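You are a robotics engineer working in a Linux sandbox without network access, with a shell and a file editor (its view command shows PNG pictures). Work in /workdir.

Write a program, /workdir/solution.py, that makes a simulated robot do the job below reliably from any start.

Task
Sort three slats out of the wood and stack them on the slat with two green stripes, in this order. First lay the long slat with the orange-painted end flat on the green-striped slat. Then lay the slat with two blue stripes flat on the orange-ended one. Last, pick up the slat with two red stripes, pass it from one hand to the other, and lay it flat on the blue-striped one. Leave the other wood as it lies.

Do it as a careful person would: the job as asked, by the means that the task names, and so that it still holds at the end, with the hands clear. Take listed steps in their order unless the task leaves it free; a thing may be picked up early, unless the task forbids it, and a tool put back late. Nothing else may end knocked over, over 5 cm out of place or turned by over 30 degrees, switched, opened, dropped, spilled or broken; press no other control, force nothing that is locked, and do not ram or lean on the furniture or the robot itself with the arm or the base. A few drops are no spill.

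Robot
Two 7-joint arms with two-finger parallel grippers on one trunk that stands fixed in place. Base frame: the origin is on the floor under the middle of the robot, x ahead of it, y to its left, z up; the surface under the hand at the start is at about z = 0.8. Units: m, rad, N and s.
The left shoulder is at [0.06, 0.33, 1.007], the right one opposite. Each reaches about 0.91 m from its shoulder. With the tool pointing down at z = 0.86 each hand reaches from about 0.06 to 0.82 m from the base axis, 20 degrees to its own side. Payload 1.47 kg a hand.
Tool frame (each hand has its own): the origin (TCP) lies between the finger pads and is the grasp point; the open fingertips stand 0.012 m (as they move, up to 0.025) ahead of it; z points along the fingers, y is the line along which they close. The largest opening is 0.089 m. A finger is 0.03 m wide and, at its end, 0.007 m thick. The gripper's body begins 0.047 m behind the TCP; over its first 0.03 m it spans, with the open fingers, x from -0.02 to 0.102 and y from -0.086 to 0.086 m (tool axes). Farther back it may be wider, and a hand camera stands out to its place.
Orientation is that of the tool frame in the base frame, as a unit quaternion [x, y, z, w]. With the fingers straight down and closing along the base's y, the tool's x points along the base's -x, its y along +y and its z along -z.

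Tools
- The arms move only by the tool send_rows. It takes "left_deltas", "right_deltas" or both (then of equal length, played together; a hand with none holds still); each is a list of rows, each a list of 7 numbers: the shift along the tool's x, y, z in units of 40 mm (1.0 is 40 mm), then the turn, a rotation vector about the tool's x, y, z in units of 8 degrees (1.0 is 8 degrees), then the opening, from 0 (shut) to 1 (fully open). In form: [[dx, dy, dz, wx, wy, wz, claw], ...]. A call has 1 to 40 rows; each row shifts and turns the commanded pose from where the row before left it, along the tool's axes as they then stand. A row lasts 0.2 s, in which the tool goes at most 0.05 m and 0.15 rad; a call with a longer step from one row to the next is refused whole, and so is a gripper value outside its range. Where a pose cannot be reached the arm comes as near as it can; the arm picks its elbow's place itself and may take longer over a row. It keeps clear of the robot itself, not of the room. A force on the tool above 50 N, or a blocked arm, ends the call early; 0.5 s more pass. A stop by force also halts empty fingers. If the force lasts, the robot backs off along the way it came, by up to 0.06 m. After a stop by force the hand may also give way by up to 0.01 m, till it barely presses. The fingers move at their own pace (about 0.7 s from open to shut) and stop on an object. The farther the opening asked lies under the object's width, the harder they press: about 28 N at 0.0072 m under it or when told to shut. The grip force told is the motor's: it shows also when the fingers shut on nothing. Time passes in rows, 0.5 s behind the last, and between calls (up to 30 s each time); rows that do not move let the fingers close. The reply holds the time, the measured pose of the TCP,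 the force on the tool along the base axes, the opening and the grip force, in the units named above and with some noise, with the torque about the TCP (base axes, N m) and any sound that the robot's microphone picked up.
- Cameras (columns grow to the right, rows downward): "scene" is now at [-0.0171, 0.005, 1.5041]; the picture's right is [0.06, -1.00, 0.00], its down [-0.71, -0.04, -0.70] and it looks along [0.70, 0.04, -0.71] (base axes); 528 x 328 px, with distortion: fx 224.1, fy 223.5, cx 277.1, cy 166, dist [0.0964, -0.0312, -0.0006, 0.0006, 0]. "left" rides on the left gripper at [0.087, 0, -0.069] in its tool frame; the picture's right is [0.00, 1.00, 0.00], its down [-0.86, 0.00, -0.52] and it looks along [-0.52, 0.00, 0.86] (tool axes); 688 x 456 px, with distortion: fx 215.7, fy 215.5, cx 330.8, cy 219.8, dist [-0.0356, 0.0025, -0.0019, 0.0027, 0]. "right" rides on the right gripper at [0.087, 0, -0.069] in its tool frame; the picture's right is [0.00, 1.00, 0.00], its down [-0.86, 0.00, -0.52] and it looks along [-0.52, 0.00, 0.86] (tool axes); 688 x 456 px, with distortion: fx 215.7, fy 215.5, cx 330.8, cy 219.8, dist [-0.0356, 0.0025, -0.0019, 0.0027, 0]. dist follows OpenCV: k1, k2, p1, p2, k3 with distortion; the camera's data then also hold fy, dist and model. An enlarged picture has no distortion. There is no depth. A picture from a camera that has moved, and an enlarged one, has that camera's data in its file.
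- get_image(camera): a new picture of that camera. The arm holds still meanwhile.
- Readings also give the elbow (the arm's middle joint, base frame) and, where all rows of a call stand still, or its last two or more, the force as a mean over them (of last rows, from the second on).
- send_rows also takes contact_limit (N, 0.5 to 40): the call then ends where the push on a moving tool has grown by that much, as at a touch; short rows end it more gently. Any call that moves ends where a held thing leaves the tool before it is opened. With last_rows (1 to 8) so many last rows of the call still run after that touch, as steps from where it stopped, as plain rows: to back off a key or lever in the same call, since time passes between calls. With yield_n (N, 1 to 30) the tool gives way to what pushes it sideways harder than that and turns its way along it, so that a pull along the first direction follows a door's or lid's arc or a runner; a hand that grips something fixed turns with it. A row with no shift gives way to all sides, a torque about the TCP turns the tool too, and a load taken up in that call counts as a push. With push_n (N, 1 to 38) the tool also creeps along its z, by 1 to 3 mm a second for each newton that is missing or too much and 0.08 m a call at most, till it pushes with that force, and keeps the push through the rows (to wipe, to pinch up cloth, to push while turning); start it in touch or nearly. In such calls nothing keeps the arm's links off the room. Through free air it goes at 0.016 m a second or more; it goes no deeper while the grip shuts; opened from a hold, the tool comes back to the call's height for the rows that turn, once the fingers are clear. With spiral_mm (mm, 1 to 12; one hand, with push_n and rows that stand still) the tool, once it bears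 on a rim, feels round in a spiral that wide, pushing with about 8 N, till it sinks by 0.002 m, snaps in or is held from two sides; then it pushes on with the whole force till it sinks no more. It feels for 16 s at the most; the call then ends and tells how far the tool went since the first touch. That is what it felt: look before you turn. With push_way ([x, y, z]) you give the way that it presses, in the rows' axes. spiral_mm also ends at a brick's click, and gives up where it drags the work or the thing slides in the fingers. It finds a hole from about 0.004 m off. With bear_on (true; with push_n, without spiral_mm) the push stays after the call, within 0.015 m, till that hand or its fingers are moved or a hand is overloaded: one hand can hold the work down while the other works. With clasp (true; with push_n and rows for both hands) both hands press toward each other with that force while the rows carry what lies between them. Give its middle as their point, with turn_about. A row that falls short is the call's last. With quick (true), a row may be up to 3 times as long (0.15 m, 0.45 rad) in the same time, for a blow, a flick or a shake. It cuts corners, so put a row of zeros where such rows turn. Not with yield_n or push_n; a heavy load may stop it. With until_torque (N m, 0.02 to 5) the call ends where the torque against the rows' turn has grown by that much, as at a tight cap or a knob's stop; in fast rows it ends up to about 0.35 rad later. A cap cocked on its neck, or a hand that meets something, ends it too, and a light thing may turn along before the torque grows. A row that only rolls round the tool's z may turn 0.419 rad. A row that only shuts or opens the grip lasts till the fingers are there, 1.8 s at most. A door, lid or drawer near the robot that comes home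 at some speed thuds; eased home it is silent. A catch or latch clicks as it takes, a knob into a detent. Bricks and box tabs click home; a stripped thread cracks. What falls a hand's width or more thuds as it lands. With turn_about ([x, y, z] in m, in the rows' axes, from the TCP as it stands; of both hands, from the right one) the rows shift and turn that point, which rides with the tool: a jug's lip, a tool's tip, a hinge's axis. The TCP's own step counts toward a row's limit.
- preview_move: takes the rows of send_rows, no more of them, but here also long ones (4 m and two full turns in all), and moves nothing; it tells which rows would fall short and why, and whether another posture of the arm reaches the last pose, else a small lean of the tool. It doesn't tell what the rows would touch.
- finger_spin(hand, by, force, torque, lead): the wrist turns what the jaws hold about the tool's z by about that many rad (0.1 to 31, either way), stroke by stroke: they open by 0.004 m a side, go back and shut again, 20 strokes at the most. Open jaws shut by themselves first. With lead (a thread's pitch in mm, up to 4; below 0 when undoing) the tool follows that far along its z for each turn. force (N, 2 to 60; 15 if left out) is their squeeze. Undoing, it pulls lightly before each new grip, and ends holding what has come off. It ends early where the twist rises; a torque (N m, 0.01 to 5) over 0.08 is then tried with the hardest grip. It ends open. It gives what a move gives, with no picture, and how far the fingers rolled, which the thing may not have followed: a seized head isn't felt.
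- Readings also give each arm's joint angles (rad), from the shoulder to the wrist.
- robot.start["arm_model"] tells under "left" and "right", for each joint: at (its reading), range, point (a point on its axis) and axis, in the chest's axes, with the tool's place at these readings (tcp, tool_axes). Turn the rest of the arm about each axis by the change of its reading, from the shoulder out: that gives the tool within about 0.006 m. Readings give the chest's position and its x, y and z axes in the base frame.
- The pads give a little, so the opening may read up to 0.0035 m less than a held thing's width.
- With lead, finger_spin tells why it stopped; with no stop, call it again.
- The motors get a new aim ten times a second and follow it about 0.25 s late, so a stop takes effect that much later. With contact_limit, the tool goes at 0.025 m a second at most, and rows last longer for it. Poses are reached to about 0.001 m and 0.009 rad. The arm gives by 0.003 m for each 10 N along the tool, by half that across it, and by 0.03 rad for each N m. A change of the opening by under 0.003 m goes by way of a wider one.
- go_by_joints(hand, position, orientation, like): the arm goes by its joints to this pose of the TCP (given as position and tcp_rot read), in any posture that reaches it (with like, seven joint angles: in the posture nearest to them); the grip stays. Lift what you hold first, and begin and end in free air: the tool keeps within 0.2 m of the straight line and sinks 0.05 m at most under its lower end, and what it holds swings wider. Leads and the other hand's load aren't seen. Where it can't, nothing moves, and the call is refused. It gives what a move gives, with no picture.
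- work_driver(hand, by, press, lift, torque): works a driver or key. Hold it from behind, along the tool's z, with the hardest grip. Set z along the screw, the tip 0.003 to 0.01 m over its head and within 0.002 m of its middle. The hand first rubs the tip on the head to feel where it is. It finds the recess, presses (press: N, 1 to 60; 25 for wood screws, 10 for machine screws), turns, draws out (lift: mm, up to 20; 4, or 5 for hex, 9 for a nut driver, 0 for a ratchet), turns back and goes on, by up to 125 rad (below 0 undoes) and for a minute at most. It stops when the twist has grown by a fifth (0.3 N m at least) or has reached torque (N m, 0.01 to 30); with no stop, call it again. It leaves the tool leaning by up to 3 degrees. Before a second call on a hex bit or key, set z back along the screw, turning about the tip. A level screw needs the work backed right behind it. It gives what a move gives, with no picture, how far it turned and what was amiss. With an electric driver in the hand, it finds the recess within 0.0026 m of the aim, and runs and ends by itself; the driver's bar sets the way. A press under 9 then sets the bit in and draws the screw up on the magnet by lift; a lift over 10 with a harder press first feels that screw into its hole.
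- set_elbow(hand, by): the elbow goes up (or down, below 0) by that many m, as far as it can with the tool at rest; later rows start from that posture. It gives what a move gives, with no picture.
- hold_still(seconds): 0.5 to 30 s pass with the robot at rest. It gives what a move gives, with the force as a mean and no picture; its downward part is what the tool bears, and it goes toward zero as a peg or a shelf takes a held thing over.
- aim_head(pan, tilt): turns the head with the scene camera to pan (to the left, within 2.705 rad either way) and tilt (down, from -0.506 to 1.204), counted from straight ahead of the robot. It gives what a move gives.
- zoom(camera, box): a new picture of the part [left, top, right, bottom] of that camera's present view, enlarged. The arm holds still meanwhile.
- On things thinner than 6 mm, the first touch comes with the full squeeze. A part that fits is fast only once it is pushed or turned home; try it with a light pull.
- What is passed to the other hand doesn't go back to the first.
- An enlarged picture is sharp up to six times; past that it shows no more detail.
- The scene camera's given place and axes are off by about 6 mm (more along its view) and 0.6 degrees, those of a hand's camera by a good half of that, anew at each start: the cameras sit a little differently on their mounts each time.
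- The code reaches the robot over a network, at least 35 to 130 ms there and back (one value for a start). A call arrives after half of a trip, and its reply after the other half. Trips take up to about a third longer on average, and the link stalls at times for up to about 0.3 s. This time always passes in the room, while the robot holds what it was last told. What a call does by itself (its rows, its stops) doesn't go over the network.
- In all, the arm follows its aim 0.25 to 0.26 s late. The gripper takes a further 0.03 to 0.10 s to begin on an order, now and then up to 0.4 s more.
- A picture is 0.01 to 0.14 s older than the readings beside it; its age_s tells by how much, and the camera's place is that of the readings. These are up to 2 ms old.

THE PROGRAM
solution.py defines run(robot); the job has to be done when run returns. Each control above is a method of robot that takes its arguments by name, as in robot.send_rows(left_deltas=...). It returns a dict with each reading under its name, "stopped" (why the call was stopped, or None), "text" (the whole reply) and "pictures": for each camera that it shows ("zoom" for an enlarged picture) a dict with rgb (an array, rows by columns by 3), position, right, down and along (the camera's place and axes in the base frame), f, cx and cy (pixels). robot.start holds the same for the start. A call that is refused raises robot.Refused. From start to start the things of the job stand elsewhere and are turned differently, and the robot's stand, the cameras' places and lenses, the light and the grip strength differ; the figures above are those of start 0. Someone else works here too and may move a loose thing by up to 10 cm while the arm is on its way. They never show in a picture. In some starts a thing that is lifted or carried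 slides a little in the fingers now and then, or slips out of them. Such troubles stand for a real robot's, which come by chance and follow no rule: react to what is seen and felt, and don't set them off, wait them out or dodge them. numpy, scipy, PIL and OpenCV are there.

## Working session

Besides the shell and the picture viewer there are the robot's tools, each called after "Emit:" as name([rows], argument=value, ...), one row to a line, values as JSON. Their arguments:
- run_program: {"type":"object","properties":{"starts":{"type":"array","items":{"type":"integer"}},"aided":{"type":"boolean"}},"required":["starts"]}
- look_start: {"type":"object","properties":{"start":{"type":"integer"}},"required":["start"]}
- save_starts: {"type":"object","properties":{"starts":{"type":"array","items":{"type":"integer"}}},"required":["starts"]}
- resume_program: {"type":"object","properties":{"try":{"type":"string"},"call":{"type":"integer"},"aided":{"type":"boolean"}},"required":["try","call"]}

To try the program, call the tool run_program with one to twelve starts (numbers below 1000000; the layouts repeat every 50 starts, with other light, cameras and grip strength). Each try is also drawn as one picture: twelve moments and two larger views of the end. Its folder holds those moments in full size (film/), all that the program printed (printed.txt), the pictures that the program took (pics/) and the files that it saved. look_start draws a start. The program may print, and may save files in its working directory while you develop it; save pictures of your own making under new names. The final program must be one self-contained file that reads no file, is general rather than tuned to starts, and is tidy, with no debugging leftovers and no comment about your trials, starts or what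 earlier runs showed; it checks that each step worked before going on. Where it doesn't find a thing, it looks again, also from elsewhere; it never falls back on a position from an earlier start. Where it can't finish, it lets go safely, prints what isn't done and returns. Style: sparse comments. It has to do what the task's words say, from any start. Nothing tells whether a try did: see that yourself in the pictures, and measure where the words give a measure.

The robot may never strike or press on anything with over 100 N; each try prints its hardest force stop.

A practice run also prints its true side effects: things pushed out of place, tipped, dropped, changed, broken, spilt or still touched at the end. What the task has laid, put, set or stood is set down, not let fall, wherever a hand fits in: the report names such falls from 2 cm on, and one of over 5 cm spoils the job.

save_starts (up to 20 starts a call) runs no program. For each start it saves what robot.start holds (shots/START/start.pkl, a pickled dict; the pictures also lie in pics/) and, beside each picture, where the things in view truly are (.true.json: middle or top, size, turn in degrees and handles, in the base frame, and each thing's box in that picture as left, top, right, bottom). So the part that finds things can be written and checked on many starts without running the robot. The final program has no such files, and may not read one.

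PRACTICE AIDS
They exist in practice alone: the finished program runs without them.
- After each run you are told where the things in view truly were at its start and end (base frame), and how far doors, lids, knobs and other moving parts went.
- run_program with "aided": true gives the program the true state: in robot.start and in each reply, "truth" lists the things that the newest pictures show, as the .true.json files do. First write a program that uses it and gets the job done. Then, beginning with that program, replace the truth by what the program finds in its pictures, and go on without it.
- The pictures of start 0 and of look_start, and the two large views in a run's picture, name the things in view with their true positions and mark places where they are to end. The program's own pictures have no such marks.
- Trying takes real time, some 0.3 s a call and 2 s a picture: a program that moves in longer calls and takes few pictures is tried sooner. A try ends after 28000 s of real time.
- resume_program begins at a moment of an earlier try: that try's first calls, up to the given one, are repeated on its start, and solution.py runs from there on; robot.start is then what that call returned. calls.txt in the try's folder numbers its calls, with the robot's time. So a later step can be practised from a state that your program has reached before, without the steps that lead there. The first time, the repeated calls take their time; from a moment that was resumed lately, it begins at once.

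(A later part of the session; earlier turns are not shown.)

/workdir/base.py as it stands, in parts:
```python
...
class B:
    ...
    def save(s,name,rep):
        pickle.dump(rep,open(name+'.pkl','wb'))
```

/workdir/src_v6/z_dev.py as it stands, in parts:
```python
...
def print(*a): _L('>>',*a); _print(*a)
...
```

Emit:
run_program(starts=[30,31,32,33,34,35,36,37,38,39])

```text
start 30: the program ran to its end; ended at 259 s after 119 calls; force stops 0; side effects: none; picture: runs/022_start30/film.png
truly, at the start (base frame, m): orange-ended slat middle [0.757, 0.393, 0.853], turned 25.0 degrees; green-marked slat middle [0.463, -0.084, 0.807], turned 83.0 degrees; blue-marked slat middle [0.764, -0.382, 0.807], turned -67.0 degrees; red-marked slat middle [0.822, -0.341, 0.807], turned -67.0 degrees; wooden slat middle [0.568, 0.563, 0.808], turned -7.0 degrees; wooden slat middle [0.624, 0.621, 0.808], turned -6.0 degrees; wooden slat middle [0.612, 0.498, 0.808], turned -7.0 degrees; white-ended offcut middle [0.654, 0.513, 0.823], turned -98.0 degrees; wooden slat middle [0.642, 0.11, 0.816], turned -112.0 degrees
truly, at the end (base frame, m): orange-ended slat middle [0.46, -0.086, 0.822], turned 84.0 degrees; green-marked slat middle [0.463, -0.084, 0.807], turned 83.0 degrees; blue-marked slat middle [0.461, -0.086, 0.837], turned -96.0 degrees; red-marked slat middle [0.46, -0.087, 0.852], turned -96.0 degrees; wooden slat middle [0.568, 0.563, 0.808], turned -7.0 degrees; wooden slat middle [0.624, 0.621, 0.808], turned -6.0 degrees; wooden slat middle [0.612, 0.498, 0.808], turned -7.0 degrees; white-ended offcut middle [0.654, 0.513, 0.823], turned -98.0 degrees
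The orange-ended slat lies on the green-striped slat.
The blue-striped slat lies on the orange-ended slat.
The red-striped slat has passed from the right hand to the left.
The red-striped slat lies on the blue-striped slat.

start 31: the program ran to its end; ended at 265 s after 119 calls; force stops 0; side effects: none; picture: runs/022_start31/film.png
truly, at the start (base frame, m): orange-ended slat middle [0.707, 0.393, 0.853], turned 25.0 degrees; green-marked slat middle [0.342, -0.155, 0.807], turned 90.0 degrees; blue-marked slat middle [0.714, -0.382, 0.807], turned -67.0 degrees; red-marked slat middle [0.772, -0.341, 0.807], turned -67.0 degrees; wooden slat middle [0.518, 0.563, 0.808], turned -7.0 degrees; blue-ended offcut middle [0.678, -0.025, 0.807], turned 22.0 degrees; wooden offcut middle [0.694, -0.07, 0.807], turned 23.0 degrees; wooden slat middle [0.592, 0.11, 0.816], turned -112.0 degrees; wooden slat middle [0.574, 0.621, 0.808], turned -6.0 degrees; wooden slat middle [0.747, -0.092, 0.822], turned -69.0 degrees; wooden slat middle [0.562, 0.498, 0.808], turned -7.0 degrees; green-ended offcut middle [0.572, 0.202, 0.835], turned -96.0 degrees; white-ended offcut middle [0.604, 0.513, 0.823], turned -98.0 degrees; wooden offcut middle [0.523, 0.338, 0.807], turned 16.0 degrees; wooden slat middle [0.566, 0.356, 0.822], turned 17.0 degrees; wooden slat middle [0.562, 0.263, 0.807], turned 26.0 degrees
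truly, at the end (base frame, m): orange-ended slat middle [0.343, -0.155, 0.822], turned 90.0 degrees; green-marked slat middle [0.342, -0.155, 0.807], turned 90.0 degrees; blue-marked slat middle [0.344, -0.152, 0.837], turned -90.0 degrees; red-marked slat middle [0.344, -0.153, 0.852], turned -90.0 degrees; wooden slat middle [0.518, 0.563, 0.808], turned -7.0 degrees; wooden slat middle [0.574, 0.621, 0.808], turned -6.0 degrees; wooden slat middle [0.562, 0.498, 0.808], turned -7.0 degrees; white-ended offcut middle [0.604, 0.513, 0.823], turned -98.0 degrees; wood crumb middle [0.634, -0.588, 0.802], turned -68.0 degrees; wooden offcut middle [0.523, 0.338, 0.807], turned 16.0 degrees; wooden slat middle [0.566, 0.356, 0.822], turned 17.0 degrees
The orange-ended slat lies on the green-striped slat.
The blue-striped slat lies on the orange-ended slat.
The red-striped slat has passed from the right hand to the left.
The red-striped slat lies on the blue-striped slat.

start 32: the program ran to its end; ended at 262 s after 117 calls; force stops 0; side effects: none; picture: runs/022_start32/film.png
truly, at the start (base frame, m): orange-ended slat middle [0.757, 0.393, 0.853], turned 25.0 degrees; green-marked slat middle [0.423, -0.112, 0.807], turned -71.0 degrees; blue-marked slat middle [0.764, -0.382, 0.807], turned -67.0 degrees; red-marked slat middle [0.822, -0.341, 0.807], turned -67.0 degrees; wooden slat middle [0.568, 0.563, 0.808], turned -7.0 degrees; wooden slat middle [0.624, 0.621, 0.808], turned -6.0 degrees; wooden slat middle [0.612, 0.498, 0.808], turned -7.0 degrees; wooden slat middle [0.642, 0.11, 0.816], turned -112.0 degrees; white-ended offcut middle [0.654, 0.513, 0.823], turned -98.0 degrees; blue-ended offcut middle [0.728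, -0.025, 0.807], turned 22.0 degrees; green-ended offcut middle [0.622, 0.202, 0.835], turned -96.0 degrees; wooden offcut middle [0.744, -0.07, 0.807], turned 23.0 degrees; wooden offcut middle [0.573, 0.338, 0.807], turned 16.0 degrees
truly, at the end (base frame, m): orange-ended slat middle [0.421, -0.106, 0.822], turned -71.0 degrees; green-marked slat middle [0.423, -0.112, 0.807], turned -71.0 degrees; blue-marked slat middle [0.424, -0.112, 0.837], turned -70.0 degrees; red-marked slat middle [0.423, -0.111, 0.852], turned -71.0 degrees; wooden slat middle [0.568, 0.563, 0.808], turned -7.0 degrees; wooden slat middle [0.624, 0.621, 0.808], turned -6.0 degrees; wooden slat middle [0.612, 0.498, 0.808], turned -7.0 degrees; white-ended offcut middle [0.654, 0.513, 0.823], turned -98.0 degrees
The orange-ended slat lies on the green-striped slat.
The blue-striped slat lies on the orange-ended slat.
The red-striped slat has passed from the right hand to the left.
The red-striped slat lies on the blue-striped slat.

start 33: the program ran to its end; ended at 261 s after 117 calls; force stops 0; side effects: none; picture: runs/022_start33/film.png
truly, at the start (base frame, m): orange-ended slat middle [0.757, 0.443, 0.853], turned 25.0 degrees; green-marked slat middle [0.39, -0.052, 0.807], turned 87.0 degrees; blue-marked slat middle [0.764, -0.332, 0.807], turned -67.0 degrees; red-marked slat middle [0.822, -0.291, 0.807], turned -67.0 degrees; wooden offcut middle [0.573, 0.388, 0.807], turned 16.0 degrees; green-ended offcut middle [0.622, 0.251, 0.835], turned -96.0 degrees; wooden slat middle [0.612, 0.312, 0.807], turned 26.0 degrees; wooden slat middle [0.616, 0.406, 0.822], turned 17.0 degrees; wooden slat middle [0.642, 0.16, 0.816], turned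 -112.0 degrees; wooden offcut middle [0.744, -0.02, 0.807], turned 23.0 degrees; blue-ended offcut middle [0.728, 0.025, 0.807], turned 22.0 degrees; wooden slat middle [0.739, 0.404, 0.839], turned 21.0 degrees; wooden slat middle [0.612, 0.548, 0.808], turned -7.0 degrees; white-ended offcut middle [0.654, 0.563, 0.823], turned -98.0 degrees; wooden slat middle [0.797, -0.042, 0.822], turned -69.0 degrees; wooden slat middle [0.568, 0.613, 0.808], turned -7.0 degrees
truly, at the end (base frame, m): orange-ended slat middle [0.391, -0.052, 0.822], turned 86.0 degrees; green-marked slat middle [0.39, -0.052, 0.807], turned 87.0 degrees; blue-marked slat middle [0.391, -0.048, 0.837], turned -94.0 degrees; red-marked slat middle [0.391, -0.05, 0.852], turned -93.0 degrees; wooden slat middle [0.568, 0.613, 0.808], turned -7.0 degrees; wooden slat middle [0.612, 0.548, 0.808], turned -7.0 degrees; wooden slat middle [0.624, 0.671, 0.808], turned -6.0 degrees; white-ended offcut middle [0.654, 0.563, 0.823], turned -98.0 degrees; wooden slat middle [0.616, 0.406, 0.822], turned 17.0 degrees
The orange-ended slat lies on the green-striped slat.
The blue-striped slat lies on the orange-ended slat.
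The red-striped slat has passed from the right hand to the left.
The red-striped slat lies on the blue-striped slat.

start 34: the program ran to its end; ended at 259 s after 120 calls; force stops 0; side effects: none; picture: runs/022_start34/film.png
truly, at the start (base frame, m): orange-ended slat middle [0.757, 0.343, 0.853], turned 25.0 degrees; green-marked slat middle [0.466, -0.173, 0.807], turned -82.0 degrees; blue-marked slat middle [0.764, -0.432, 0.807], turned -67.0 degrees; red-marked slat middle [0.822, -0.391, 0.807], turned -67.0 degrees; wooden slat middle [0.568, 0.513, 0.808], turned -7.0 degrees; wooden slat middle [0.624, 0.571, 0.808], turned -6.0 degrees; wooden slat middle [0.642, 0.06, 0.816], turned -112.0 degrees; blue-ended offcut middle [0.728, -0.075, 0.807], turned 22.0 degrees; wooden offcut middle [0.744, -0.12, 0.807], turned 23.0 degrees; wooden slat middle [0.612, 0.448, 0.808], turned -7.0 degrees; white-ended offcut middle [0.654, 0.463, 0.823], turned -98.0 degrees; green-ended offcut middle [0.622, 0.151, 0.835], turned -96.0 degrees; wooden slat middle [0.797, -0.142, 0.822], turned -69.0 degrees; wooden slat middle [0.632, 0.855, 0.829], turned -172.0 degrees; wooden slat middle [0.594, 0.898, 0.829], turned -172.0 degrees
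truly, at the end (base frame, m): orange-ended slat middle [0.463, -0.178, 0.822], turned 98.0 degrees; green-marked slat middle [0.466, -0.173, 0.807], turned -82.0 degrees; blue-marked slat middle [0.465, -0.176, 0.837], turned -82.0 degrees; red-marked slat middle [0.466, -0.178, 0.852], turned -82.0 degrees; wooden slat middle [0.568, 0.513, 0.808], turned -7.0 degrees; wooden slat middle [0.624, 0.571, 0.808], turned -6.0 degrees; wooden slat middle [0.612, 0.448, 0.808], turned -7.0 degrees
The orange-ended slat lies on the green-striped slat.
The blue-striped slat lies on the orange-ended slat.
The red-striped slat has passed from the right hand to the left.
The red-striped slat lies on the blue-striped slat.

start 35: the program ran to its end; ended at 262 s after 121 calls; force stops 0; side effects: none; picture: runs/022_start35/film.png
truly, at the start (base frame, m): orange-ended slat middle [0.707, 0.343, 0.853], turned 25.0 degrees; green-marked slat middle [0.365, -0.17, 0.807], turned 85.0 degrees; blue-marked slat middle [0.714, -0.432, 0.807], turned -67.0 degrees; red-marked slat middle [0.772, -0.391, 0.807], turned -67.0 degrees; wooden slat middle [0.518, 0.513, 0.808], turned -7.0 degrees; wooden slat middle [0.574, 0.571, 0.808], turned -6.0 degrees; blue-ended offcut middle [0.678, -0.075, 0.807], turned 22.0 degrees; wooden offcut middle [0.694, -0.12, 0.807], turned 23.0 degrees; wooden slat middle [0.562, 0.448, 0.808], turned -7.0 degrees; wooden slat middle [0.592, 0.06, 0.816], turned -112.0 degrees; white-ended offcut middle [0.604, 0.463, 0.823], turned -98.0 degrees; wooden slat middle [0.747, -0.142, 0.822], turned -69.0 degrees; wooden slat middle [0.582, 0.855, 0.829], turned -172.0 degrees; wooden slat middle [0.544, 0.898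, 0.829], turned -172.0 degrees; green-ended offcut middle [0.572, 0.151, 0.835], turned -96.0 degrees; wooden slat middle [0.586, 0.872, 0.83], turned -172.0 degrees
truly, at the end (base frame, m): orange-ended slat middle [0.366, -0.169, 0.822], turned 85.0 degrees; green-marked slat middle [0.365, -0.17, 0.807], turned 85.0 degrees; blue-marked slat middle [0.367, -0.165, 0.837], turned -95.0 degrees; red-marked slat middle [0.368, -0.167, 0.852], turned -95.0 degrees; wooden slat middle [0.518, 0.513, 0.808], turned -7.0 degrees; wooden slat middle [0.574, 0.571, 0.808], turned -6.0 degrees; wooden slat middle [0.562, 0.448, 0.808], turned -7.0 degrees; white-ended offcut middle [0.604, 0.463, 0.823], turned -98.0 degrees; wood crumb middle [0.634, -0.639, 0.802], turned -68.0 degrees
The orange-ended slat lies on the green-striped slat.
The blue-striped slat lies on the orange-ended slat.
The red-striped slat has passed from the right hand to the left.
The red-striped slat lies on the blue-striped slat.

start 36: the program ran to its end; ended at 252 s after 116 calls; force stops 0; side effects: none; picture: runs/022_start36/film.png
truly, at the start (base frame, m): orange-ended slat middle [0.657, 0.443, 0.853], turned 25.0 degrees; green-marked slat middle [0.318, -0.051, 0.807], turned 93.0 degrees; blue-marked slat middle [0.664, -0.332, 0.807], turned -67.0 degrees; red-marked slat middle [0.722, -0.291, 0.807], turned -67.0 degrees; wooden slat middle [0.468, 0.613, 0.808], turned -7.0 degrees; blue-ended offcut middle [0.628, 0.025, 0.807], turned 22.0 degrees; wooden offcut middle [0.644, -0.02, 0.807], turned 23.0 degrees; wooden slat middle [0.542, 0.16, 0.816], turned -112.0 degrees; wooden slat middle [0.524, 0.671, 0.808], turned -6.0 degrees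; wooden slat middle [0.697, -0.042, 0.822], turned -69.0 degrees; wooden slat middle [0.512, 0.548, 0.808], turned -7.0 degrees; white-ended offcut middle [0.554, 0.563, 0.823], turned -98.0 degrees; green-ended offcut middle [0.522, 0.251, 0.835], turned -96.0 degrees; wooden slat middle [0.516, 0.406, 0.822], turned 17.0 degrees; wooden offcut middle [0.473, 0.388, 0.807], turned 16.0 degrees
truly, at the end (base frame, m): orange-ended slat middle [0.32, -0.055, 0.822], turned 92.0 degrees; green-marked slat middle [0.318, -0.051, 0.807], turned 93.0 degrees; blue-marked slat middle [0.32, -0.056, 0.837], turned -87.0 degrees; red-marked slat middle [0.32, -0.054, 0.852], turned -87.0 degrees; wooden slat middle [0.468, 0.613, 0.808], turned -7.0 degrees; wooden slat middle [0.512, 0.548, 0.808], turned -7.0 degrees; wooden slat middle [0.524, 0.671, 0.808], turned -6.0 degrees; white-ended offcut middle [0.554, 0.563, 0.823], turned -98.0 degrees; wooden slat middle [0.516, 0.406, 0.822], turned 17.0 degrees; wood crumb middle [0.584, -0.539, 0.802], turned -68.0 degrees; wood crumb middle [0.603, -0.594, 0.802], turned 63.0 degrees; wood crumb middle [0.622, -0.56, 0.802], turned -65.0 degrees; wood crumb middle [0.646, -0.539, 0.802], turned -40.0 degrees; wooden slat middle [0.513, 0.312, 0.807], turned 26.0 degrees
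The orange-ended slat lies on the green-striped slat.
The blue-striped slat lies on the orange-ended slat.
The red-striped slat has passed from the right hand to the left.
The red-striped slat lies on the blue-striped slat.

start 37: the program ran to its end; ended at 264 s after 118 calls; force stops 0; side effects: none; picture: runs/022_start37/film.png
truly, at the start (base frame, m): orange-ended slat middle [0.657, 0.343, 0.853], turned 25.0 degrees; green-marked slat middle [0.325, -0.173, 0.807], turned -76.0 degrees; blue-marked slat middle [0.664, -0.432, 0.807], turned -67.0 degrees; red-marked slat middle [0.722, -0.391, 0.807], turned -67.0 degrees; wooden slat middle [0.468, 0.513, 0.808], turned -7.0 degrees; wooden slat middle [0.524, 0.571, 0.808], turned -6.0 degrees; wooden slat middle [0.512, 0.448, 0.808], turned -7.0 degrees; white-ended offcut middle [0.554, 0.463, 0.823], turned -98.0 degrees; wooden slat middle [0.542, 0.06, 0.816], turned -112.0 degrees; wooden slat middle [0.532, 0.855, 0.829], turned -172.0 degrees; blue-ended offcut middle [0.628, -0.075, 0.807], turned 22.0 degrees; wooden slat middle [0.536, 0.872, 0.83], turned -172.0 degrees; wooden slat middle [0.494, 0.898, 0.829], turned -172.0 degrees; wooden offcut middle [0.644, -0.12, 0.807], turned 23.0 degrees; green-ended offcut middle [0.522, 0.151, 0.835], turned -96.0 degrees; wooden slat middle [0.549, 0.89, 0.83], turned -172.0 degrees
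truly, at the end (base frame, m): orange-ended slat middle [0.324, -0.171, 0.822], turned -76.0 degrees; green-marked slat middle [0.325, -0.173, 0.807], turned -76.0 degrees; blue-marked slat middle [0.324, -0.17, 0.837], turned -77.0 degrees; red-marked slat middle [0.324, -0.17, 0.852], turned -77.0 degrees; wooden slat middle [0.468, 0.513, 0.808], turned -7.0 degrees; wooden slat middle [0.524, 0.571, 0.808], turned -6.0 degrees; wooden slat middle [0.512, 0.448, 0.808], turned -7.0 degrees; white-ended offcut middle [0.554, 0.463, 0.823], turned -98.0 degrees; wood crumb middle [0.584, -0.639, 0.802], turned -68.0 degrees; wood crumb middle [0.603, -0.694, 0.802], turned 63.0 degrees; wooden slat middle [0.532, 0.855, 0.829], turned -172.0 degrees; wood crumb middle [0.622, -0.66, 0.802], turned -65.0 degrees; wooden slat middle [0.494, 0.898, 0.829], turned -172.0 degrees; wooden slat middle [0.536, 0.872, 0.83], turned -172.0 degrees; wood crumb middle [0.646, -0.639, 0.802], turned -40.0 degrees; wooden slat middle [0.516, 0.306, 0.822], turned 17.0 degrees
The orange-ended slat lies on the green-striped slat.
The blue-striped slat lies on the orange-ended slat.
The red-striped slat has passed from the right hand to the left.
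The red-striped slat lies on the blue-striped slat.

start 38: the program ran to its end; ended at 260 s after 124 calls; force stops 0; side effects: none; picture: runs/022_start38/film.png
truly, at the start (base frame, m): orange-ended slat middle [0.757, 0.343, 0.853], turned 25.0 degrees; green-marked slat middle [0.427, -0.214, 0.807], turned 75.0 degrees; blue-marked slat middle [0.764, -0.432, 0.807], turned -67.0 degrees; red-marked slat middle [0.822, -0.391, 0.807], turned -67.0 degrees; wooden slat middle [0.568, 0.513, 0.808], turned -7.0 degrees; wooden slat middle [0.624, 0.571, 0.808], turned -6.0 degrees; wooden slat middle [0.612, 0.448, 0.808], turned -7.0 degrees; blue-ended offcut middle [0.728, -0.075, 0.807], turned 22.0 degrees; wooden slat middle [0.642, 0.06, 0.816], turned -112.0 degrees; wooden offcut middle [0.744, -0.12, 0.807], turned 23.0 degrees; white-ended offcut middle [0.654, 0.463, 0.823], turned -98.0 degrees
truly, at the end (base frame, m): orange-ended slat middle [0.428, -0.212, 0.822], turned 76.0 degrees; green-marked slat middle [0.427, -0.214, 0.807], turned 75.0 degrees; blue-marked slat middle [0.428, -0.205, 0.837], turned -105.0 degrees; red-marked slat middle [0.429, -0.208, 0.852], turned -105.0 degrees; wooden slat middle [0.568, 0.513, 0.808], turned -7.0 degrees; wooden slat middle [0.624, 0.571, 0.808], turned -6.0 degrees; wooden slat middle [0.612, 0.448, 0.808], turned -7.0 degrees
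The orange-ended slat lies on the green-striped slat.
The blue-striped slat lies on the orange-ended slat.
The red-striped slat has passed from the right hand to the left.
The red-striped slat lies on the blue-striped slat.

start 39: the program ran to its end; ended at 254 s after 116 calls; force stops 0; side effects: none; picture: runs/022_start39/film.png
truly, at the start (base frame, m): orange-ended slat middle [0.707, 0.343, 0.853], turned 25.0 degrees; green-marked slat middle [0.4, -0.156, 0.807], turned -98.0 degrees; blue-marked slat middle [0.714, -0.432, 0.807], turned -67.0 degrees; red-marked slat middle [0.772, -0.391, 0.807], turned -67.0 degrees; wooden slat middle [0.518, 0.513, 0.808], turned -7.0 degrees; wooden slat middle [0.574, 0.571, 0.808], turned -6.0 degrees; wooden slat middle [0.562, 0.448, 0.808], turned -7.0 degrees; white-ended offcut middle [0.604, 0.463, 0.823], turned -98.0 degrees; blue-ended offcut middle [0.678, -0.075, 0.807], turned 22.0 degrees; wooden offcut middle [0.694, -0.12, 0.807], turned 23.0 degrees; wooden slat middle [0.582, 0.855, 0.829], turned -172.0 degrees; wooden slat middle [0.592, 0.06, 0.816], turned -112.0 degrees; wooden slat middle [0.544, 0.898, 0.829], turned -172.0 degrees; wooden slat middle [0.586, 0.872, 0.83], turned -172.0 degrees; wooden slat middle [0.747, -0.142, 0.822], turned -69.0 degrees; wooden slat middle [0.565, 0.918, 0.829], turned -172.0 degrees
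truly, at the end (base frame, m): orange-ended slat middle [0.399, -0.161, 0.822], turned 82.0 degrees; green-marked slat middle [0.4, -0.156, 0.807], turned -98.0 degrees; blue-marked slat middle [0.4, -0.165, 0.837], turned -97.0 degrees; red-marked slat middle [0.401, -0.167, 0.852], turned -97.0 degrees; wooden slat middle [0.518, 0.513, 0.808], turned -7.0 degrees; wooden slat middle [0.574, 0.571, 0.808], turned -6.0 degrees; wooden slat middle [0.562, 0.448, 0.808], turned -7.0 degrees; white-ended offcut middle [0.604, 0.463, 0.823], turned -98.0 degrees; wood crumb middle [0.634, -0.639, 0.802], turned -68.0 degrees
The orange-ended slat lies on the green-striped slat.
The blue-striped slat lies on the orange-ended slat.
The red-striped slat has passed from the right hand to the left.
The red-striped slat lies on the blue-striped slat.
```

View /workdir/runs/022_start30/film.png

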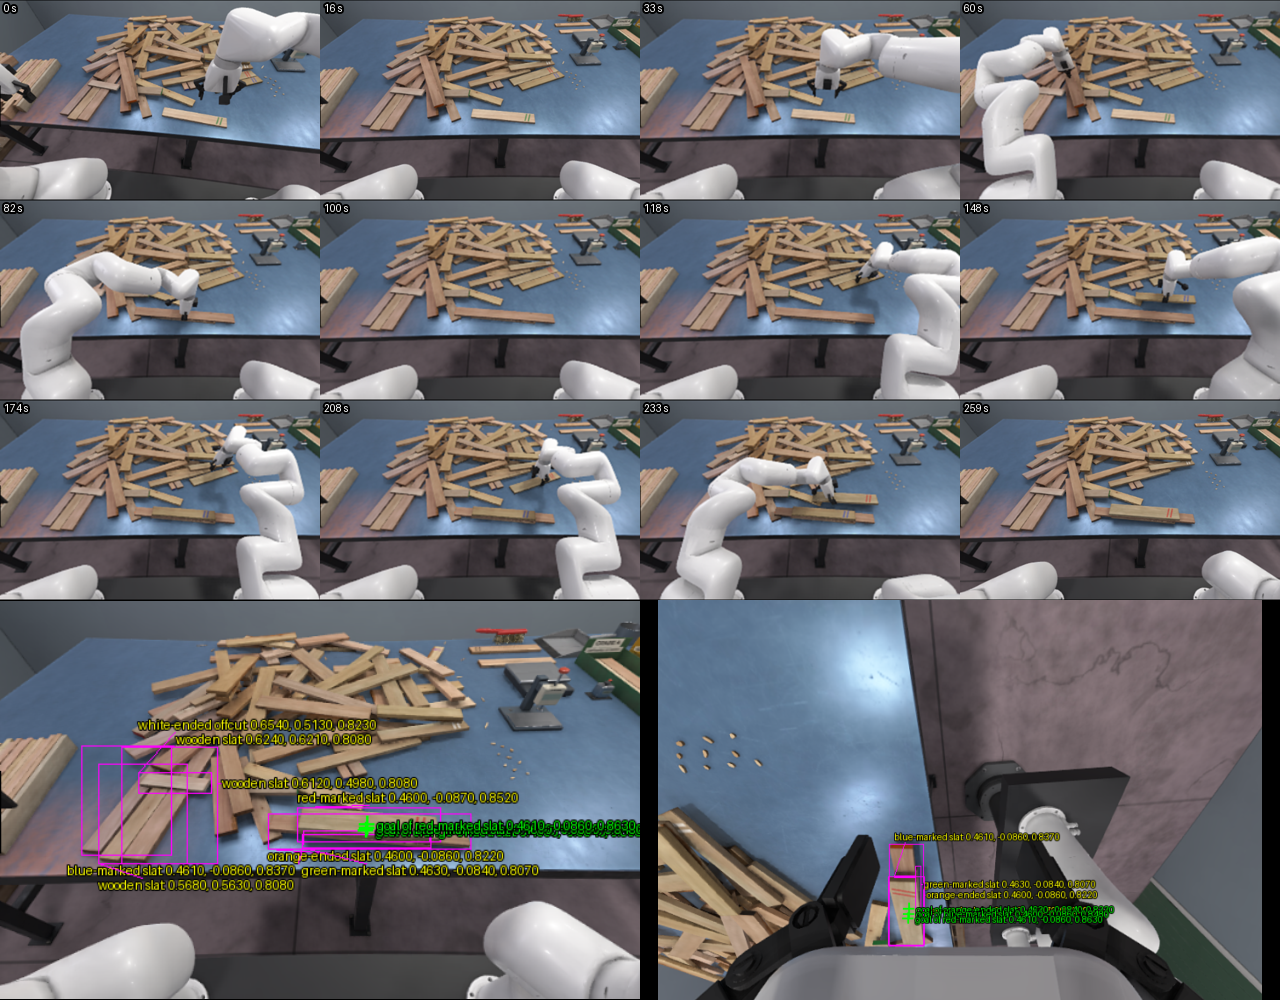

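```bash
cd /workdir && ls runs/022_start30 runs/022_start30/film; python3 -c "
from PIL import Image
import glob
for f in sorted(glob.glob('runs/022_start30/film/*'))+['runs/022_start30/film.png']: print(f, Image.open(f).size)
"
```

```text
runs/022_start30:
calls.txt
film
film.png
pics
printed.txt
solution.py

runs/022_start30/film:
00_0s.png
01_16s.png
02_33s.png
03_60s.png
04_82s.png
05_100s.png
06_118s.png
07_148s.png
08_174s.png
09_208s.png
10_233s.png
11_259s.png
runs/022_start30/film/00_0s.png (640, 400)
runs/022_start30/film/01_16s.png (640, 400)
runs/022_start30/film/02_33s.png (640, 400)
runs/022_start30/film/03_60s.png (640, 400)
runs/022_start30/film/04_82s.png (640, 400)
runs/022_start30/film/05_100s.png (640, 400)
runs/022_start30/film/06_118s.png (640, 400)
runs/022_start30/film/07_148s.png (640, 400)
runs/022_start30/film/08_174s.png (640, 400)
runs/022_start30/film/09_208s.png (640, 400)
runs/022_start30/film/10_233s.png (640, 400)
runs/022_start30/film/11_259s.png (640, 400)
runs/022_start30/film.png (1280, 1000)
```

Emit:
run_program(starts=[40,41,42,43,44,45,46,47,48,49])

```text
start 40: the program ran to its end; ended at 266 s after 119 calls; force stops 0; side effects: none; picture: runs/023_start40/film.png
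truly, at the start (base frame, m): orange-ended slat middle [0.707, 0.393, 0.853], turned 25.0 degrees; green-marked slat middle [0.384, -0.122, 0.807], turned -94.0 degrees; blue-marked slat middle [0.714, -0.382, 0.807], turned -67.0 degrees; red-marked slat middle [0.772, -0.341, 0.807], turned -67.0 degrees; wooden slat middle [0.518, 0.563, 0.808], turned -7.0 degrees; wooden slat middle [0.574, 0.621, 0.808], turned -6.0 degrees; wooden slat middle [0.562, 0.498, 0.808], turned -7.0 degrees; white-ended offcut middle [0.604, 0.513, 0.823], turned -98.0 degrees; wooden slat middle [0.592, 0.11, 0.816], turned -112.0 degrees; wooden offcut middle [0.523, 0.338, 0.807], turned 16.0 degrees; wooden slat middle [0.566, 0.356, 0.822], turned 17.0 degrees; wooden slat middle [0.582, 0.905, 0.829], turned -172.0 degrees; blue-ended offcut middle [0.678, -0.025, 0.807], turned 22.0 degrees; wooden slat middle [0.544, 0.948, 0.829], turned -172.0 degrees; wooden slat middle [0.586, 0.922, 0.83], turned -172.0 degrees; wooden offcut middle [0.694, -0.07, 0.807], turned 23.0 degrees
truly, at the end (base frame, m): orange-ended slat middle [0.386, -0.123, 0.822], turned 86.0 degrees; green-marked slat middle [0.384, -0.122, 0.807], turned -94.0 degrees; blue-marked slat middle [0.386, -0.118, 0.837], turned -94.0 degrees; red-marked slat middle [0.388, -0.119, 0.852], turned -94.0 degrees; wooden slat middle [0.518, 0.563, 0.808], turned -7.0 degrees; wooden slat middle [0.574, 0.621, 0.808], turned -6.0 degrees; wooden slat middle [0.562, 0.498, 0.808], turned -7.0 degrees; white-ended offcut middle [0.604, 0.513, 0.823], turned -98.0 degrees; wood crumb middle [0.634, -0.589, 0.802], turned -68.0 degrees; wooden slat middle [0.566, 0.356, 0.822], turned 17.0 degrees
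The orange-ended slat lies on the green-striped slat.
The blue-striped slat lies on the orange-ended slat.
The red-striped slat has passed from the right hand to the left.
The red-striped slat lies on the blue-striped slat.

start 41: the program ran to its end; ended at 377 s after 169 calls; force stops 0; side effects: none; picture: runs/023_start41/film.png
truly, at the start (base frame, m): orange-ended slat middle [0.757, 0.443, 0.853], turned 25.0 degrees; green-marked slat middle [0.414, -0.045, 0.807], turned -80.0 degrees; blue-marked slat middle [0.764, -0.332, 0.807], turned -67.0 degrees; red-marked slat middle [0.822, -0.291, 0.807], turned -67.0 degrees; wooden offcut middle [0.573, 0.388, 0.807], turned 16.0 degrees; wooden slat middle [0.616, 0.406, 0.822], turned 17.0 degrees; green-ended offcut middle [0.622, 0.252, 0.835], turned -96.0 degrees; wooden slat middle [0.612, 0.313, 0.807], turned 26.0 degrees; wooden slat middle [0.642, 0.16, 0.816], turned -112.0 degrees; wooden slat middle [0.612, 0.548, 0.808], turned -7.0 degrees; wooden slat middle [0.739, 0.404, 0.839], turned 21.0 degrees; white-ended offcut middle [0.654, 0.563, 0.823], turned -98.0 degrees; wooden slat middle [0.568, 0.613, 0.808], turned -7.0 degrees; blue-ended offcut middle [0.728, 0.025, 0.807], turned 22.0 degrees
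truly, at the end (base frame, m): orange-ended slat middle [0.416, -0.042, 0.822], turned 100.0 degrees; green-marked slat middle [0.414, -0.045, 0.807], turned -80.0 degrees; blue-marked slat middle [0.417, -0.039, 0.837], turned -80.0 degrees; red-marked slat middle [0.418, -0.041, 0.852], turned -80.0 degrees; wooden slat middle [0.568, 0.613, 0.808], turned -7.0 degrees; wooden slat middle [0.612, 0.548, 0.808], turned -7.0 degrees; wooden slat middle [0.624, 0.671, 0.808], turned -6.0 degrees; white-ended offcut middle [0.654, 0.563, 0.823], turned -98.0 degrees; wooden slat middle [0.616, 0.406, 0.822], turned 17.0 degrees
The orange-ended slat lies on the green-striped slat.
Trying again: the blue-striped slat slipped out of the right hand.
Trying again: the blue-striped slat slipped out of the right hand.
Trying again: the blue-striped slat slipped out of the right hand.
The blue-striped slat lies on the orange-ended slat.
The red-striped slat has passed from the right hand to the left.
The red-striped slat lies on the blue-striped slat.

start 42: the program ran to its end; ended at 354 s after 160 calls; force stops 0; side effects: none; picture: runs/023_start42/film.png
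truly, at the start (base frame, m): orange-ended slat middle [0.657, 0.393, 0.853], turned 25.0 degrees; green-marked slat middle [0.325, -0.113, 0.807], turned -86.0 degrees; blue-marked slat middle [0.664, -0.382, 0.807], turned -67.0 degrees; red-marked slat middle [0.722, -0.341, 0.807], turned -67.0 degrees; wooden slat middle [0.468, 0.563, 0.808], turned -7.0 degrees; wooden slat middle [0.524, 0.621, 0.808], turned -6.0 degrees; wooden offcut middle [0.644, -0.07, 0.807], turned 23.0 degrees; blue-ended offcut middle [0.628, -0.025, 0.807], turned 22.0 degrees; wooden slat middle [0.512, 0.498, 0.808], turned -7.0 degrees; white-ended offcut middle [0.554, 0.513, 0.823], turned -98.0 degrees; wooden slat middle [0.697, -0.092, 0.822], turned -69.0 degrees; wooden slat middle [0.542, 0.11, 0.816], turned -112.0 degrees; wooden slat middle [0.532, 0.905, 0.829], turned -172.0 degrees; wooden slat middle [0.516, 0.356, 0.822], turned 17.0 degrees; wooden offcut middle [0.473, 0.338, 0.807], turned 16.0 degrees; wooden slat middle [0.494, 0.948, 0.829], turned -172.0 degrees
truly, at the end (base frame, m): orange-ended slat middle [0.324, -0.11, 0.822], turned 94.0 degrees; green-marked slat middle [0.325, -0.113, 0.807], turned -86.0 degrees; blue-marked slat middle [0.325, -0.116, 0.837], turned -86.0 degrees; red-marked slat middle [0.325, -0.115, 0.852], turned -86.0 degrees; wooden slat middle [0.468, 0.563, 0.808], turned -7.0 degrees; wooden slat middle [0.524, 0.621, 0.808], turned -6.0 degrees; wooden slat middle [0.512, 0.498, 0.808], turned -7.0 degrees; white-ended offcut middle [0.554, 0.513, 0.823], turned -98.0 degrees; wood crumb middle [0.584, -0.589, 0.802], turned -68.0 degrees; wood crumb middle [0.603, -0.644, 0.802], turned 63.0 degrees; wooden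 slat middle [0.516, 0.356, 0.822], turned 17.0 degrees; wood crumb middle [0.622, -0.61, 0.802], turned -65.0 degrees; wood crumb middle [0.646, -0.589, 0.802], turned -40.0 degrees
Trying again: the orange-ended slat slipped out of the left hand.
The orange-ended slat lies on the green-striped slat.
Trying again: the blue-striped slat slipped out of the right hand.
The blue-striped slat lies on the orange-ended slat.
The red-striped slat has passed from the right hand to the left.
The red-striped slat lies on the blue-striped slat.

start 43: the program ran to its end; ended at 275 s after 126 calls; force stops 0; side effects: none; picture: runs/023_start43/film.png
truly, at the start (base frame, m): orange-ended slat middle [0.757, 0.393, 0.853], turned 25.0 degrees; green-marked slat middle [0.417, -0.144, 0.807], turned -111.0 degrees; blue-marked slat middle [0.764, -0.382, 0.807], turned -67.0 degrees; red-marked slat middle [0.822, -0.341, 0.807], turned -67.0 degrees; wooden slat middle [0.568, 0.563, 0.808], turned -7.0 degrees; wooden slat middle [0.624, 0.621, 0.808], turned -6.0 degrees; wooden slat middle [0.612, 0.498, 0.808], turned -7.0 degrees; white-ended offcut middle [0.654, 0.513, 0.823], turned -98.0 degrees
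truly, at the end (base frame, m): orange-ended slat middle [0.418, -0.143, 0.822], turned 70.0 degrees; green-marked slat middle [0.417, -0.144, 0.807], turned -111.0 degrees; blue-marked slat middle [0.422, -0.137, 0.837], turned -111.0 degrees; red-marked slat middle [0.423, -0.138, 0.852], turned -111.0 degrees; wooden slat middle [0.568, 0.563, 0.808], turned -7.0 degrees; wooden slat middle [0.624, 0.621, 0.808], turned -6.0 degrees; wooden slat middle [0.612, 0.498, 0.808], turned -7.0 degrees; white-ended offcut middle [0.654, 0.513, 0.823], turned -98.0 degrees
The orange-ended slat lies on the green-striped slat.
The blue-striped slat lies on the orange-ended slat.
The red-striped slat has passed from the right hand to the left.
The red-striped slat lies on the blue-striped slat.

start 44: the program ran to its end; ended at 264 s after 120 calls; force stops 0; side effects: none; picture: runs/023_start44/film.png
truly, at the start (base frame, m): orange-ended slat middle [0.657, 0.393, 0.853], turned 25.0 degrees; green-marked slat middle [0.33, -0.15, 0.807], turned -94.0 degrees; blue-marked slat middle [0.664, -0.382, 0.807], turned -67.0 degrees; red-marked slat middle [0.722, -0.341, 0.807], turned -67.0 degrees; wooden slat middle [0.468, 0.563, 0.808], turned -7.0 degrees; wooden slat middle [0.524, 0.621, 0.808], turned -6.0 degrees; wooden slat middle [0.512, 0.498, 0.808], turned -7.0 degrees; white-ended offcut middle [0.554, 0.513, 0.823], turned -98.0 degrees; wooden slat middle [0.542, 0.11, 0.816], turned -112.0 degrees; blue-ended offcut middle [0.628, -0.025, 0.807], turned 22.0 degrees; wooden offcut middle [0.644, -0.07, 0.807], turned 23.0 degrees; green-ended offcut middle [0.522, 0.201, 0.835], turned -96.0 degrees; wooden slat middle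 [0.516, 0.356, 0.822], turned 17.0 degrees; wooden slat middle [0.532, 0.905, 0.829], turned -172.0 degrees; wooden slat middle [0.697, -0.092, 0.822], turned -69.0 degrees; wooden slat middle [0.536, 0.922, 0.83], turned -172.0 degrees
truly, at the end (base frame, m): orange-ended slat middle [0.33, -0.154, 0.822], turned 86.0 degrees; green-marked slat middle [0.33, -0.15, 0.807], turned -94.0 degrees; blue-marked slat middle [0.33, -0.154, 0.837], turned -94.0 degrees; red-marked slat middle [0.329, -0.155, 0.852], turned -95.0 degrees; wooden slat middle [0.468, 0.563, 0.808], turned -7.0 degrees; wooden slat middle [0.524, 0.621, 0.808], turned -6.0 degrees; wooden slat middle [0.512, 0.498, 0.808], turned -7.0 degrees; white-ended offcut middle [0.554, 0.513, 0.823], turned -98.0 degrees; wood crumb middle [0.584, -0.589, 0.802], turned -68.0 degrees; wooden slat middle [0.516, 0.356, 0.822], turned 17.0 degrees; wood crumb middle [0.603, -0.644, 0.802], turned 63.0 degrees; wood crumb middle [0.622, -0.61, 0.802], turned -65.0 degrees; wood crumb middle [0.646, -0.589, 0.802], turned -40.0 degrees
The orange-ended slat lies on the green-striped slat.
The blue-striped slat lies on the orange-ended slat.
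The red-striped slat has passed from the right hand to the left.
The red-striped slat lies on the blue-striped slat.

start 45: the program ran to its end; ended at 272 s after 125 calls; force stops 0; side effects: none; picture: runs/023_start45/film.png
truly, at the start (base frame, m): orange-ended slat middle [0.707, 0.393, 0.853], turned 25.0 degrees; green-marked slat middle [0.35, -0.104, 0.807], turned -77.0 degrees; blue-marked slat middle [0.714, -0.382, 0.807], turned -67.0 degrees; red-marked slat middle [0.772, -0.341, 0.807], turned -67.0 degrees; wooden slat middle [0.518, 0.563, 0.808], turned -7.0 degrees; blue-ended offcut middle [0.678, -0.025, 0.807], turned 22.0 degrees; wooden offcut middle [0.694, -0.07, 0.807], turned 23.0 degrees; wooden slat middle [0.574, 0.621, 0.808], turned -6.0 degrees; wooden slat middle [0.592, 0.11, 0.816], turned -112.0 degrees; wooden slat middle [0.747, -0.092, 0.822], turned -69.0 degrees; wooden slat middle [0.562, 0.498, 0.808], turned -7.0 degrees; white-ended offcut middle [0.604, 0.513, 0.823], turned -98.0 degrees; green-ended offcut middle [0.572, 0.202, 0.835], turned -96.0 degrees; wooden offcut middle [0.523, 0.338, 0.807], turned 16.0 degrees; wooden slat middle [0.582, 0.905, 0.829], turned -172.0 degrees; wooden slat middle [0.566, 0.356, 0.822], turned 17.0 degrees
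truly, at the end (base frame, m): orange-ended slat middle [0.347, -0.097, 0.822], turned -77.0 degrees; green-marked slat middle [0.35, -0.104, 0.807], turned -77.0 degrees; blue-marked slat middle [0.348, -0.098, 0.837], turned -77.0 degrees; red-marked slat middle [0.349, -0.1, 0.852], turned -77.0 degrees; wooden slat middle [0.518, 0.563, 0.808], turned -7.0 degrees; wooden slat middle [0.574, 0.621, 0.808], turned -6.0 degrees; wooden slat middle [0.562, 0.498, 0.808], turned -7.0 degrees; white-ended offcut middle [0.604, 0.513, 0.823], turned -98.0 degrees; wood crumb middle [0.634, -0.588, 0.802], turned -68.0 degrees; wooden slat middle [0.566, 0.356, 0.822], turned 17.0 degrees
The orange-ended slat lies on the green-striped slat.
The blue-striped slat lies on the orange-ended slat.
The red-striped slat has passed from the right hand to the left.
The red-striped slat lies on the blue-striped slat.

start 46: the program ran to its end; ended at 259 s after 116 calls; force stops 0; side effects: none; picture: runs/023_start46/film.png
truly, at the start (base frame, m): orange-ended slat middle [0.657, 0.343, 0.853], turned 25.0 degrees; green-marked slat middle [0.318, -0.143, 0.807], turned 88.0 degrees; blue-marked slat middle [0.664, -0.432, 0.807], turned -67.0 degrees; red-marked slat middle [0.722, -0.391, 0.807], turned -67.0 degrees; green-ended offcut middle [0.522, 0.151, 0.835], turned -96.0 degrees; wooden slat middle [0.516, 0.306, 0.822], turned 17.0 degrees; wooden slat middle [0.512, 0.212, 0.807], turned 26.0 degrees; wooden slat middle [0.639, 0.304, 0.839], turned 21.0 degrees; wooden slat middle [0.542, 0.06, 0.816], turned -112.0 degrees; wooden slat middle [0.512, 0.448, 0.808], turned -7.0 degrees; white-ended offcut middle [0.554, 0.463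, 0.823], turned -98.0 degrees; wooden offcut middle [0.644, -0.12, 0.807], turned 23.0 degrees; blue-ended offcut middle [0.628, -0.075, 0.807], turned 22.0 degrees; wooden slat middle [0.468, 0.513, 0.808], turned -7.0 degrees; wooden slat middle [0.715, 0.344, 0.807], turned -10.0 degrees; wooden slat middle [0.697, -0.142, 0.822], turned -69.0 degrees
truly, at the end (base frame, m): orange-ended slat middle [0.316, -0.15, 0.822], turned 88.0 degrees; green-marked slat middle [0.318, -0.143, 0.807], turned 88.0 degrees; blue-marked slat middle [0.315, -0.148, 0.837], turned -92.0 degrees; red-marked slat middle [0.315, -0.151, 0.852], turned -92.0 degrees; wooden slat middle [0.468, 0.513, 0.808], turned -7.0 degrees; wooden slat middle [0.524, 0.571, 0.808], turned -6.0 degrees; wooden slat middle [0.512, 0.448, 0.808], turned -7.0 degrees; white-ended offcut middle [0.554, 0.463, 0.823], turned -98.0 degrees; wood crumb middle [0.584, -0.639, 0.802], turned -68.0 degrees; wood crumb middle [0.603, -0.694, 0.802], turned 63.0 degrees; wooden slat middle [0.532, 0.855, 0.829], turned -172.0 degrees; wood crumb middle [0.622, -0.66, 0.802], turned -65.0 degrees; wooden slat middle [0.494, 0.898, 0.829], turned -172.0 degrees; wooden slat middle [0.536, 0.872, 0.83], turned -172.0 degrees; wooden slat middle [0.516, 0.306, 0.822], turned 17.0 degrees; wood crumb middle [0.646, -0.639, 0.802], turned -40.0 degrees
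The orange-ended slat lies on the green-striped slat.
The blue-striped slat lies on the orange-ended slat.
The red-striped slat has passed from the right hand to the left.
The red-striped slat lies on the blue-striped slat.

start 47: the program ran to its end; ended at 258 s after 122 calls; force stops 0; side effects: none; picture: runs/023_start47/film.png
truly, at the start (base frame, m): orange-ended slat middle [0.657, 0.443, 0.853], turned 25.0 degrees; green-marked slat middle [0.327, -0.061, 0.807], turned -92.0 degrees; blue-marked slat middle [0.664, -0.332, 0.807], turned -67.0 degrees; red-marked slat middle [0.722, -0.291, 0.807], turned -67.0 degrees; wooden offcut middle [0.644, -0.02, 0.807], turned 23.0 degrees; wooden slat middle [0.468, 0.613, 0.808], turned -7.0 degrees; blue-ended offcut middle [0.628, 0.025, 0.807], turned 22.0 degrees; wooden slat middle [0.697, -0.042, 0.822], turned -69.0 degrees; wooden slat middle [0.524, 0.671, 0.808], turned -6.0 degrees; wooden slat middle [0.512, 0.548, 0.808], turned -7.0 degrees; wooden slat middle [0.542, 0.16, 0.816], turned -112.0 degrees; white-ended offcut middle [0.554, 0.563, 0.823], turned -98.0 degrees; wooden slat middle [0.787, -0.126, 0.807], turned -77.0 degrees; wooden offcut middle [0.473, 0.388, 0.807], turned 16.0 degrees; wooden slat middle [0.516, 0.406, 0.822], turned 17.0 degrees; green-ended offcut middle [0.522, 0.251, 0.835], turned -96.0 degrees
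truly, at the end (base frame, m): orange-ended slat middle [0.324, -0.068, 0.822], turned 88.0 degrees; green-marked slat middle [0.327, -0.061, 0.807], turned -92.0 degrees; blue-marked slat middle [0.325, -0.066, 0.837], turned -91.0 degrees; red-marked slat middle [0.325, -0.067, 0.852], turned -91.0 degrees; wooden slat middle [0.468, 0.613, 0.808], turned -7.0 degrees; wooden slat middle [0.512, 0.548, 0.808], turned -7.0 degrees; wooden slat middle [0.524, 0.671, 0.808], turned -6.0 degrees; white-ended offcut middle [0.554, 0.563, 0.823], turned -98.0 degrees; wooden slat middle [0.516, 0.406, 0.822], turned 17.0 degrees; wood crumb middle [0.584, -0.539, 0.802], turned -68.0 degrees; wood crumb middle [0.603, -0.594, 0.802], turned 63.0 degrees; wood crumb middle [0.622, -0.56, 0.802], turned -65.0 degrees; wood crumb middle [0.646, -0.539, 0.802], turned -40.0 degrees
The orange-ended slat lies on the green-striped slat.
The blue-striped slat lies on the orange-ended slat.
The red-striped slat has passed from the right hand to the left.
The red-striped slat lies on the blue-striped slat.

start 48: the program ran to its end; ended at 262 s after 119 calls; force stops 0; side effects: none; picture: runs/023_start48/film.png
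truly, at the start (base frame, m): orange-ended slat middle [0.757, 0.393, 0.853], turned 25.0 degrees; green-marked slat middle [0.446, -0.079, 0.807], turned -83.0 degrees; blue-marked slat middle [0.764, -0.382, 0.807], turned -67.0 degrees; red-marked slat middle [0.822, -0.341, 0.807], turned -67.0 degrees; wooden slat middle [0.568, 0.563, 0.808], turned -7.0 degrees; wooden slat middle [0.624, 0.621, 0.808], turned -6.0 degrees; wooden slat middle [0.612, 0.498, 0.808], turned -7.0 degrees; white-ended offcut middle [0.654, 0.513, 0.823], turned -98.0 degrees; wooden slat middle [0.642, 0.11, 0.816], turned -112.0 degrees
truly, at the end (base frame, m): orange-ended slat middle [0.445, -0.074, 0.822], turned 97.0 degrees; green-marked slat middle [0.446, -0.079, 0.807], turned -83.0 degrees; blue-marked slat middle [0.446, -0.072, 0.837], turned -83.0 degrees; red-marked slat middle [0.446, -0.075, 0.852], turned -83.0 degrees; wooden slat middle [0.568, 0.563, 0.808], turned -7.0 degrees; wooden slat middle [0.624, 0.621, 0.808], turned -6.0 degrees; wooden slat middle [0.612, 0.498, 0.808], turned -7.0 degrees; white-ended offcut middle [0.654, 0.513, 0.823], turned -98.0 degrees
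The orange-ended slat lies on the green-striped slat.
The blue-striped slat lies on the orange-ended slat.
The red-striped slat has passed from the right hand to the left.
The red-striped slat lies on the blue-striped slat.

start 49: the program ran to its end; ended at 360 s after 161 calls; force stops 0; side effects: none; picture: runs/023_start49/film.png
truly, at the start (base frame, m): orange-ended slat middle [0.707, 0.443, 0.853], turned 25.0 degrees; green-marked slat middle [0.37, -0.105, 0.807], turned 98.0 degrees; blue-marked slat middle [0.714, -0.332, 0.807], turned -67.0 degrees; red-marked slat middle [0.772, -0.291, 0.807], turned -67.0 degrees; wooden slat middle [0.518, 0.613, 0.808], turned -7.0 degrees; wooden slat middle [0.574, 0.671, 0.808], turned -6.0 degrees; wooden slat middle [0.562, 0.548, 0.808], turned -7.0 degrees; white-ended offcut middle [0.604, 0.563, 0.823], turned -98.0 degrees; wooden offcut middle [0.523, 0.388, 0.807], turned 16.0 degrees; wooden slat middle [0.566, 0.406, 0.822], turned 17.0 degrees; wooden offcut middle [0.694, -0.02, 0.807], turned 23.0 degrees; blue-ended offcut middle [0.678, 0.025, 0.807], turned 22.0 degrees; wooden slat middle [0.592, 0.16, 0.816], turned -112.0 degrees
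truly, at the end (base frame, m): orange-ended slat middle [0.371, -0.108, 0.822], turned 98.0 degrees; green-marked slat middle [0.37, -0.105, 0.807], turned 98.0 degrees; blue-marked slat middle [0.371, -0.104, 0.837], turned -82.0 degrees; red-marked slat middle [0.369, -0.108, 0.852], turned -82.0 degrees; wooden slat middle [0.518, 0.613, 0.808], turned -7.0 degrees; wooden slat middle [0.562, 0.548, 0.808], turned -7.0 degrees; wooden slat middle [0.574, 0.671, 0.808], turned -6.0 degrees; white-ended offcut middle [0.604, 0.563, 0.823], turned -98.0 degrees; wooden offcut middle [0.523, 0.388, 0.807], turned 16.0 degrees; wooden slat middle [0.566, 0.406, 0.822], turned 17.0 degrees; wood crumb middle [0.634, -0.538, 0.802], turned -68.0 degrees; wood crumb middle [0.654, -0.594, 0.802], turned 63.0 degrees
The orange-ended slat slid in the fingers; taking a new grip.
The orange-ended slat lies on the green-striped slat.
The blue-striped slat lies on the orange-ended slat.
The red-striped slat has passed from the right hand to the left.
Trying again: the red-striped slat slipped out of the left hand.
The red-striped slat lies on the blue-striped slat.
```

```bash
cd /workdir && md5sum solution.py runs/022_start30/solution.py runs/023_start49/solution.py && grep -c "" solution.py && grep -n "TEST\|truth\|_L(" solution.py; python3 - <<'E'
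from PIL import Image, ImageDraw
import glob
W,H=320,170
sheet=Image.new('RGB',(W*4,H*5))
for k,s in enumerate(range(30,50)):
    d=glob.glob(f'runs/02[23]_start{s}')[0]
    f=sorted(glob.glob(d+'/film/*'))[-1]
    im=Image.open(f).convert('RGB').crop((170,130,550,332)).resize((W,H),Image.LANCZOS)
    ImageDraw.Draw(im).text((4,4),str(s),fill=(255,255,0))
    sheet.paste(im,(k%4*W,k//4*H))
sheet.save('ends_final.png')
E
for s in 41 42 49; do echo == $s; grep -n -i "left the tool\|thud" runs/023_start$s/calls.txt | cut -c1-260; done; head -3 runs/023_start49/calls.txt | cut -c1-260
```

```text
dfcc2cea6782bf6b4cffc921db97e12c  solution.py
dfcc2cea6782bf6b4cffc921db97e12c  runs/022_start30/solution.py
dfcc2cea6782bf6b4cffc921db97e12c  runs/023_start49/solution.py
1209
== 41
== 42
== 49
1 9.7 s send_rows
2 12.9 s send_rows
3 13.9 s set_elbow
```

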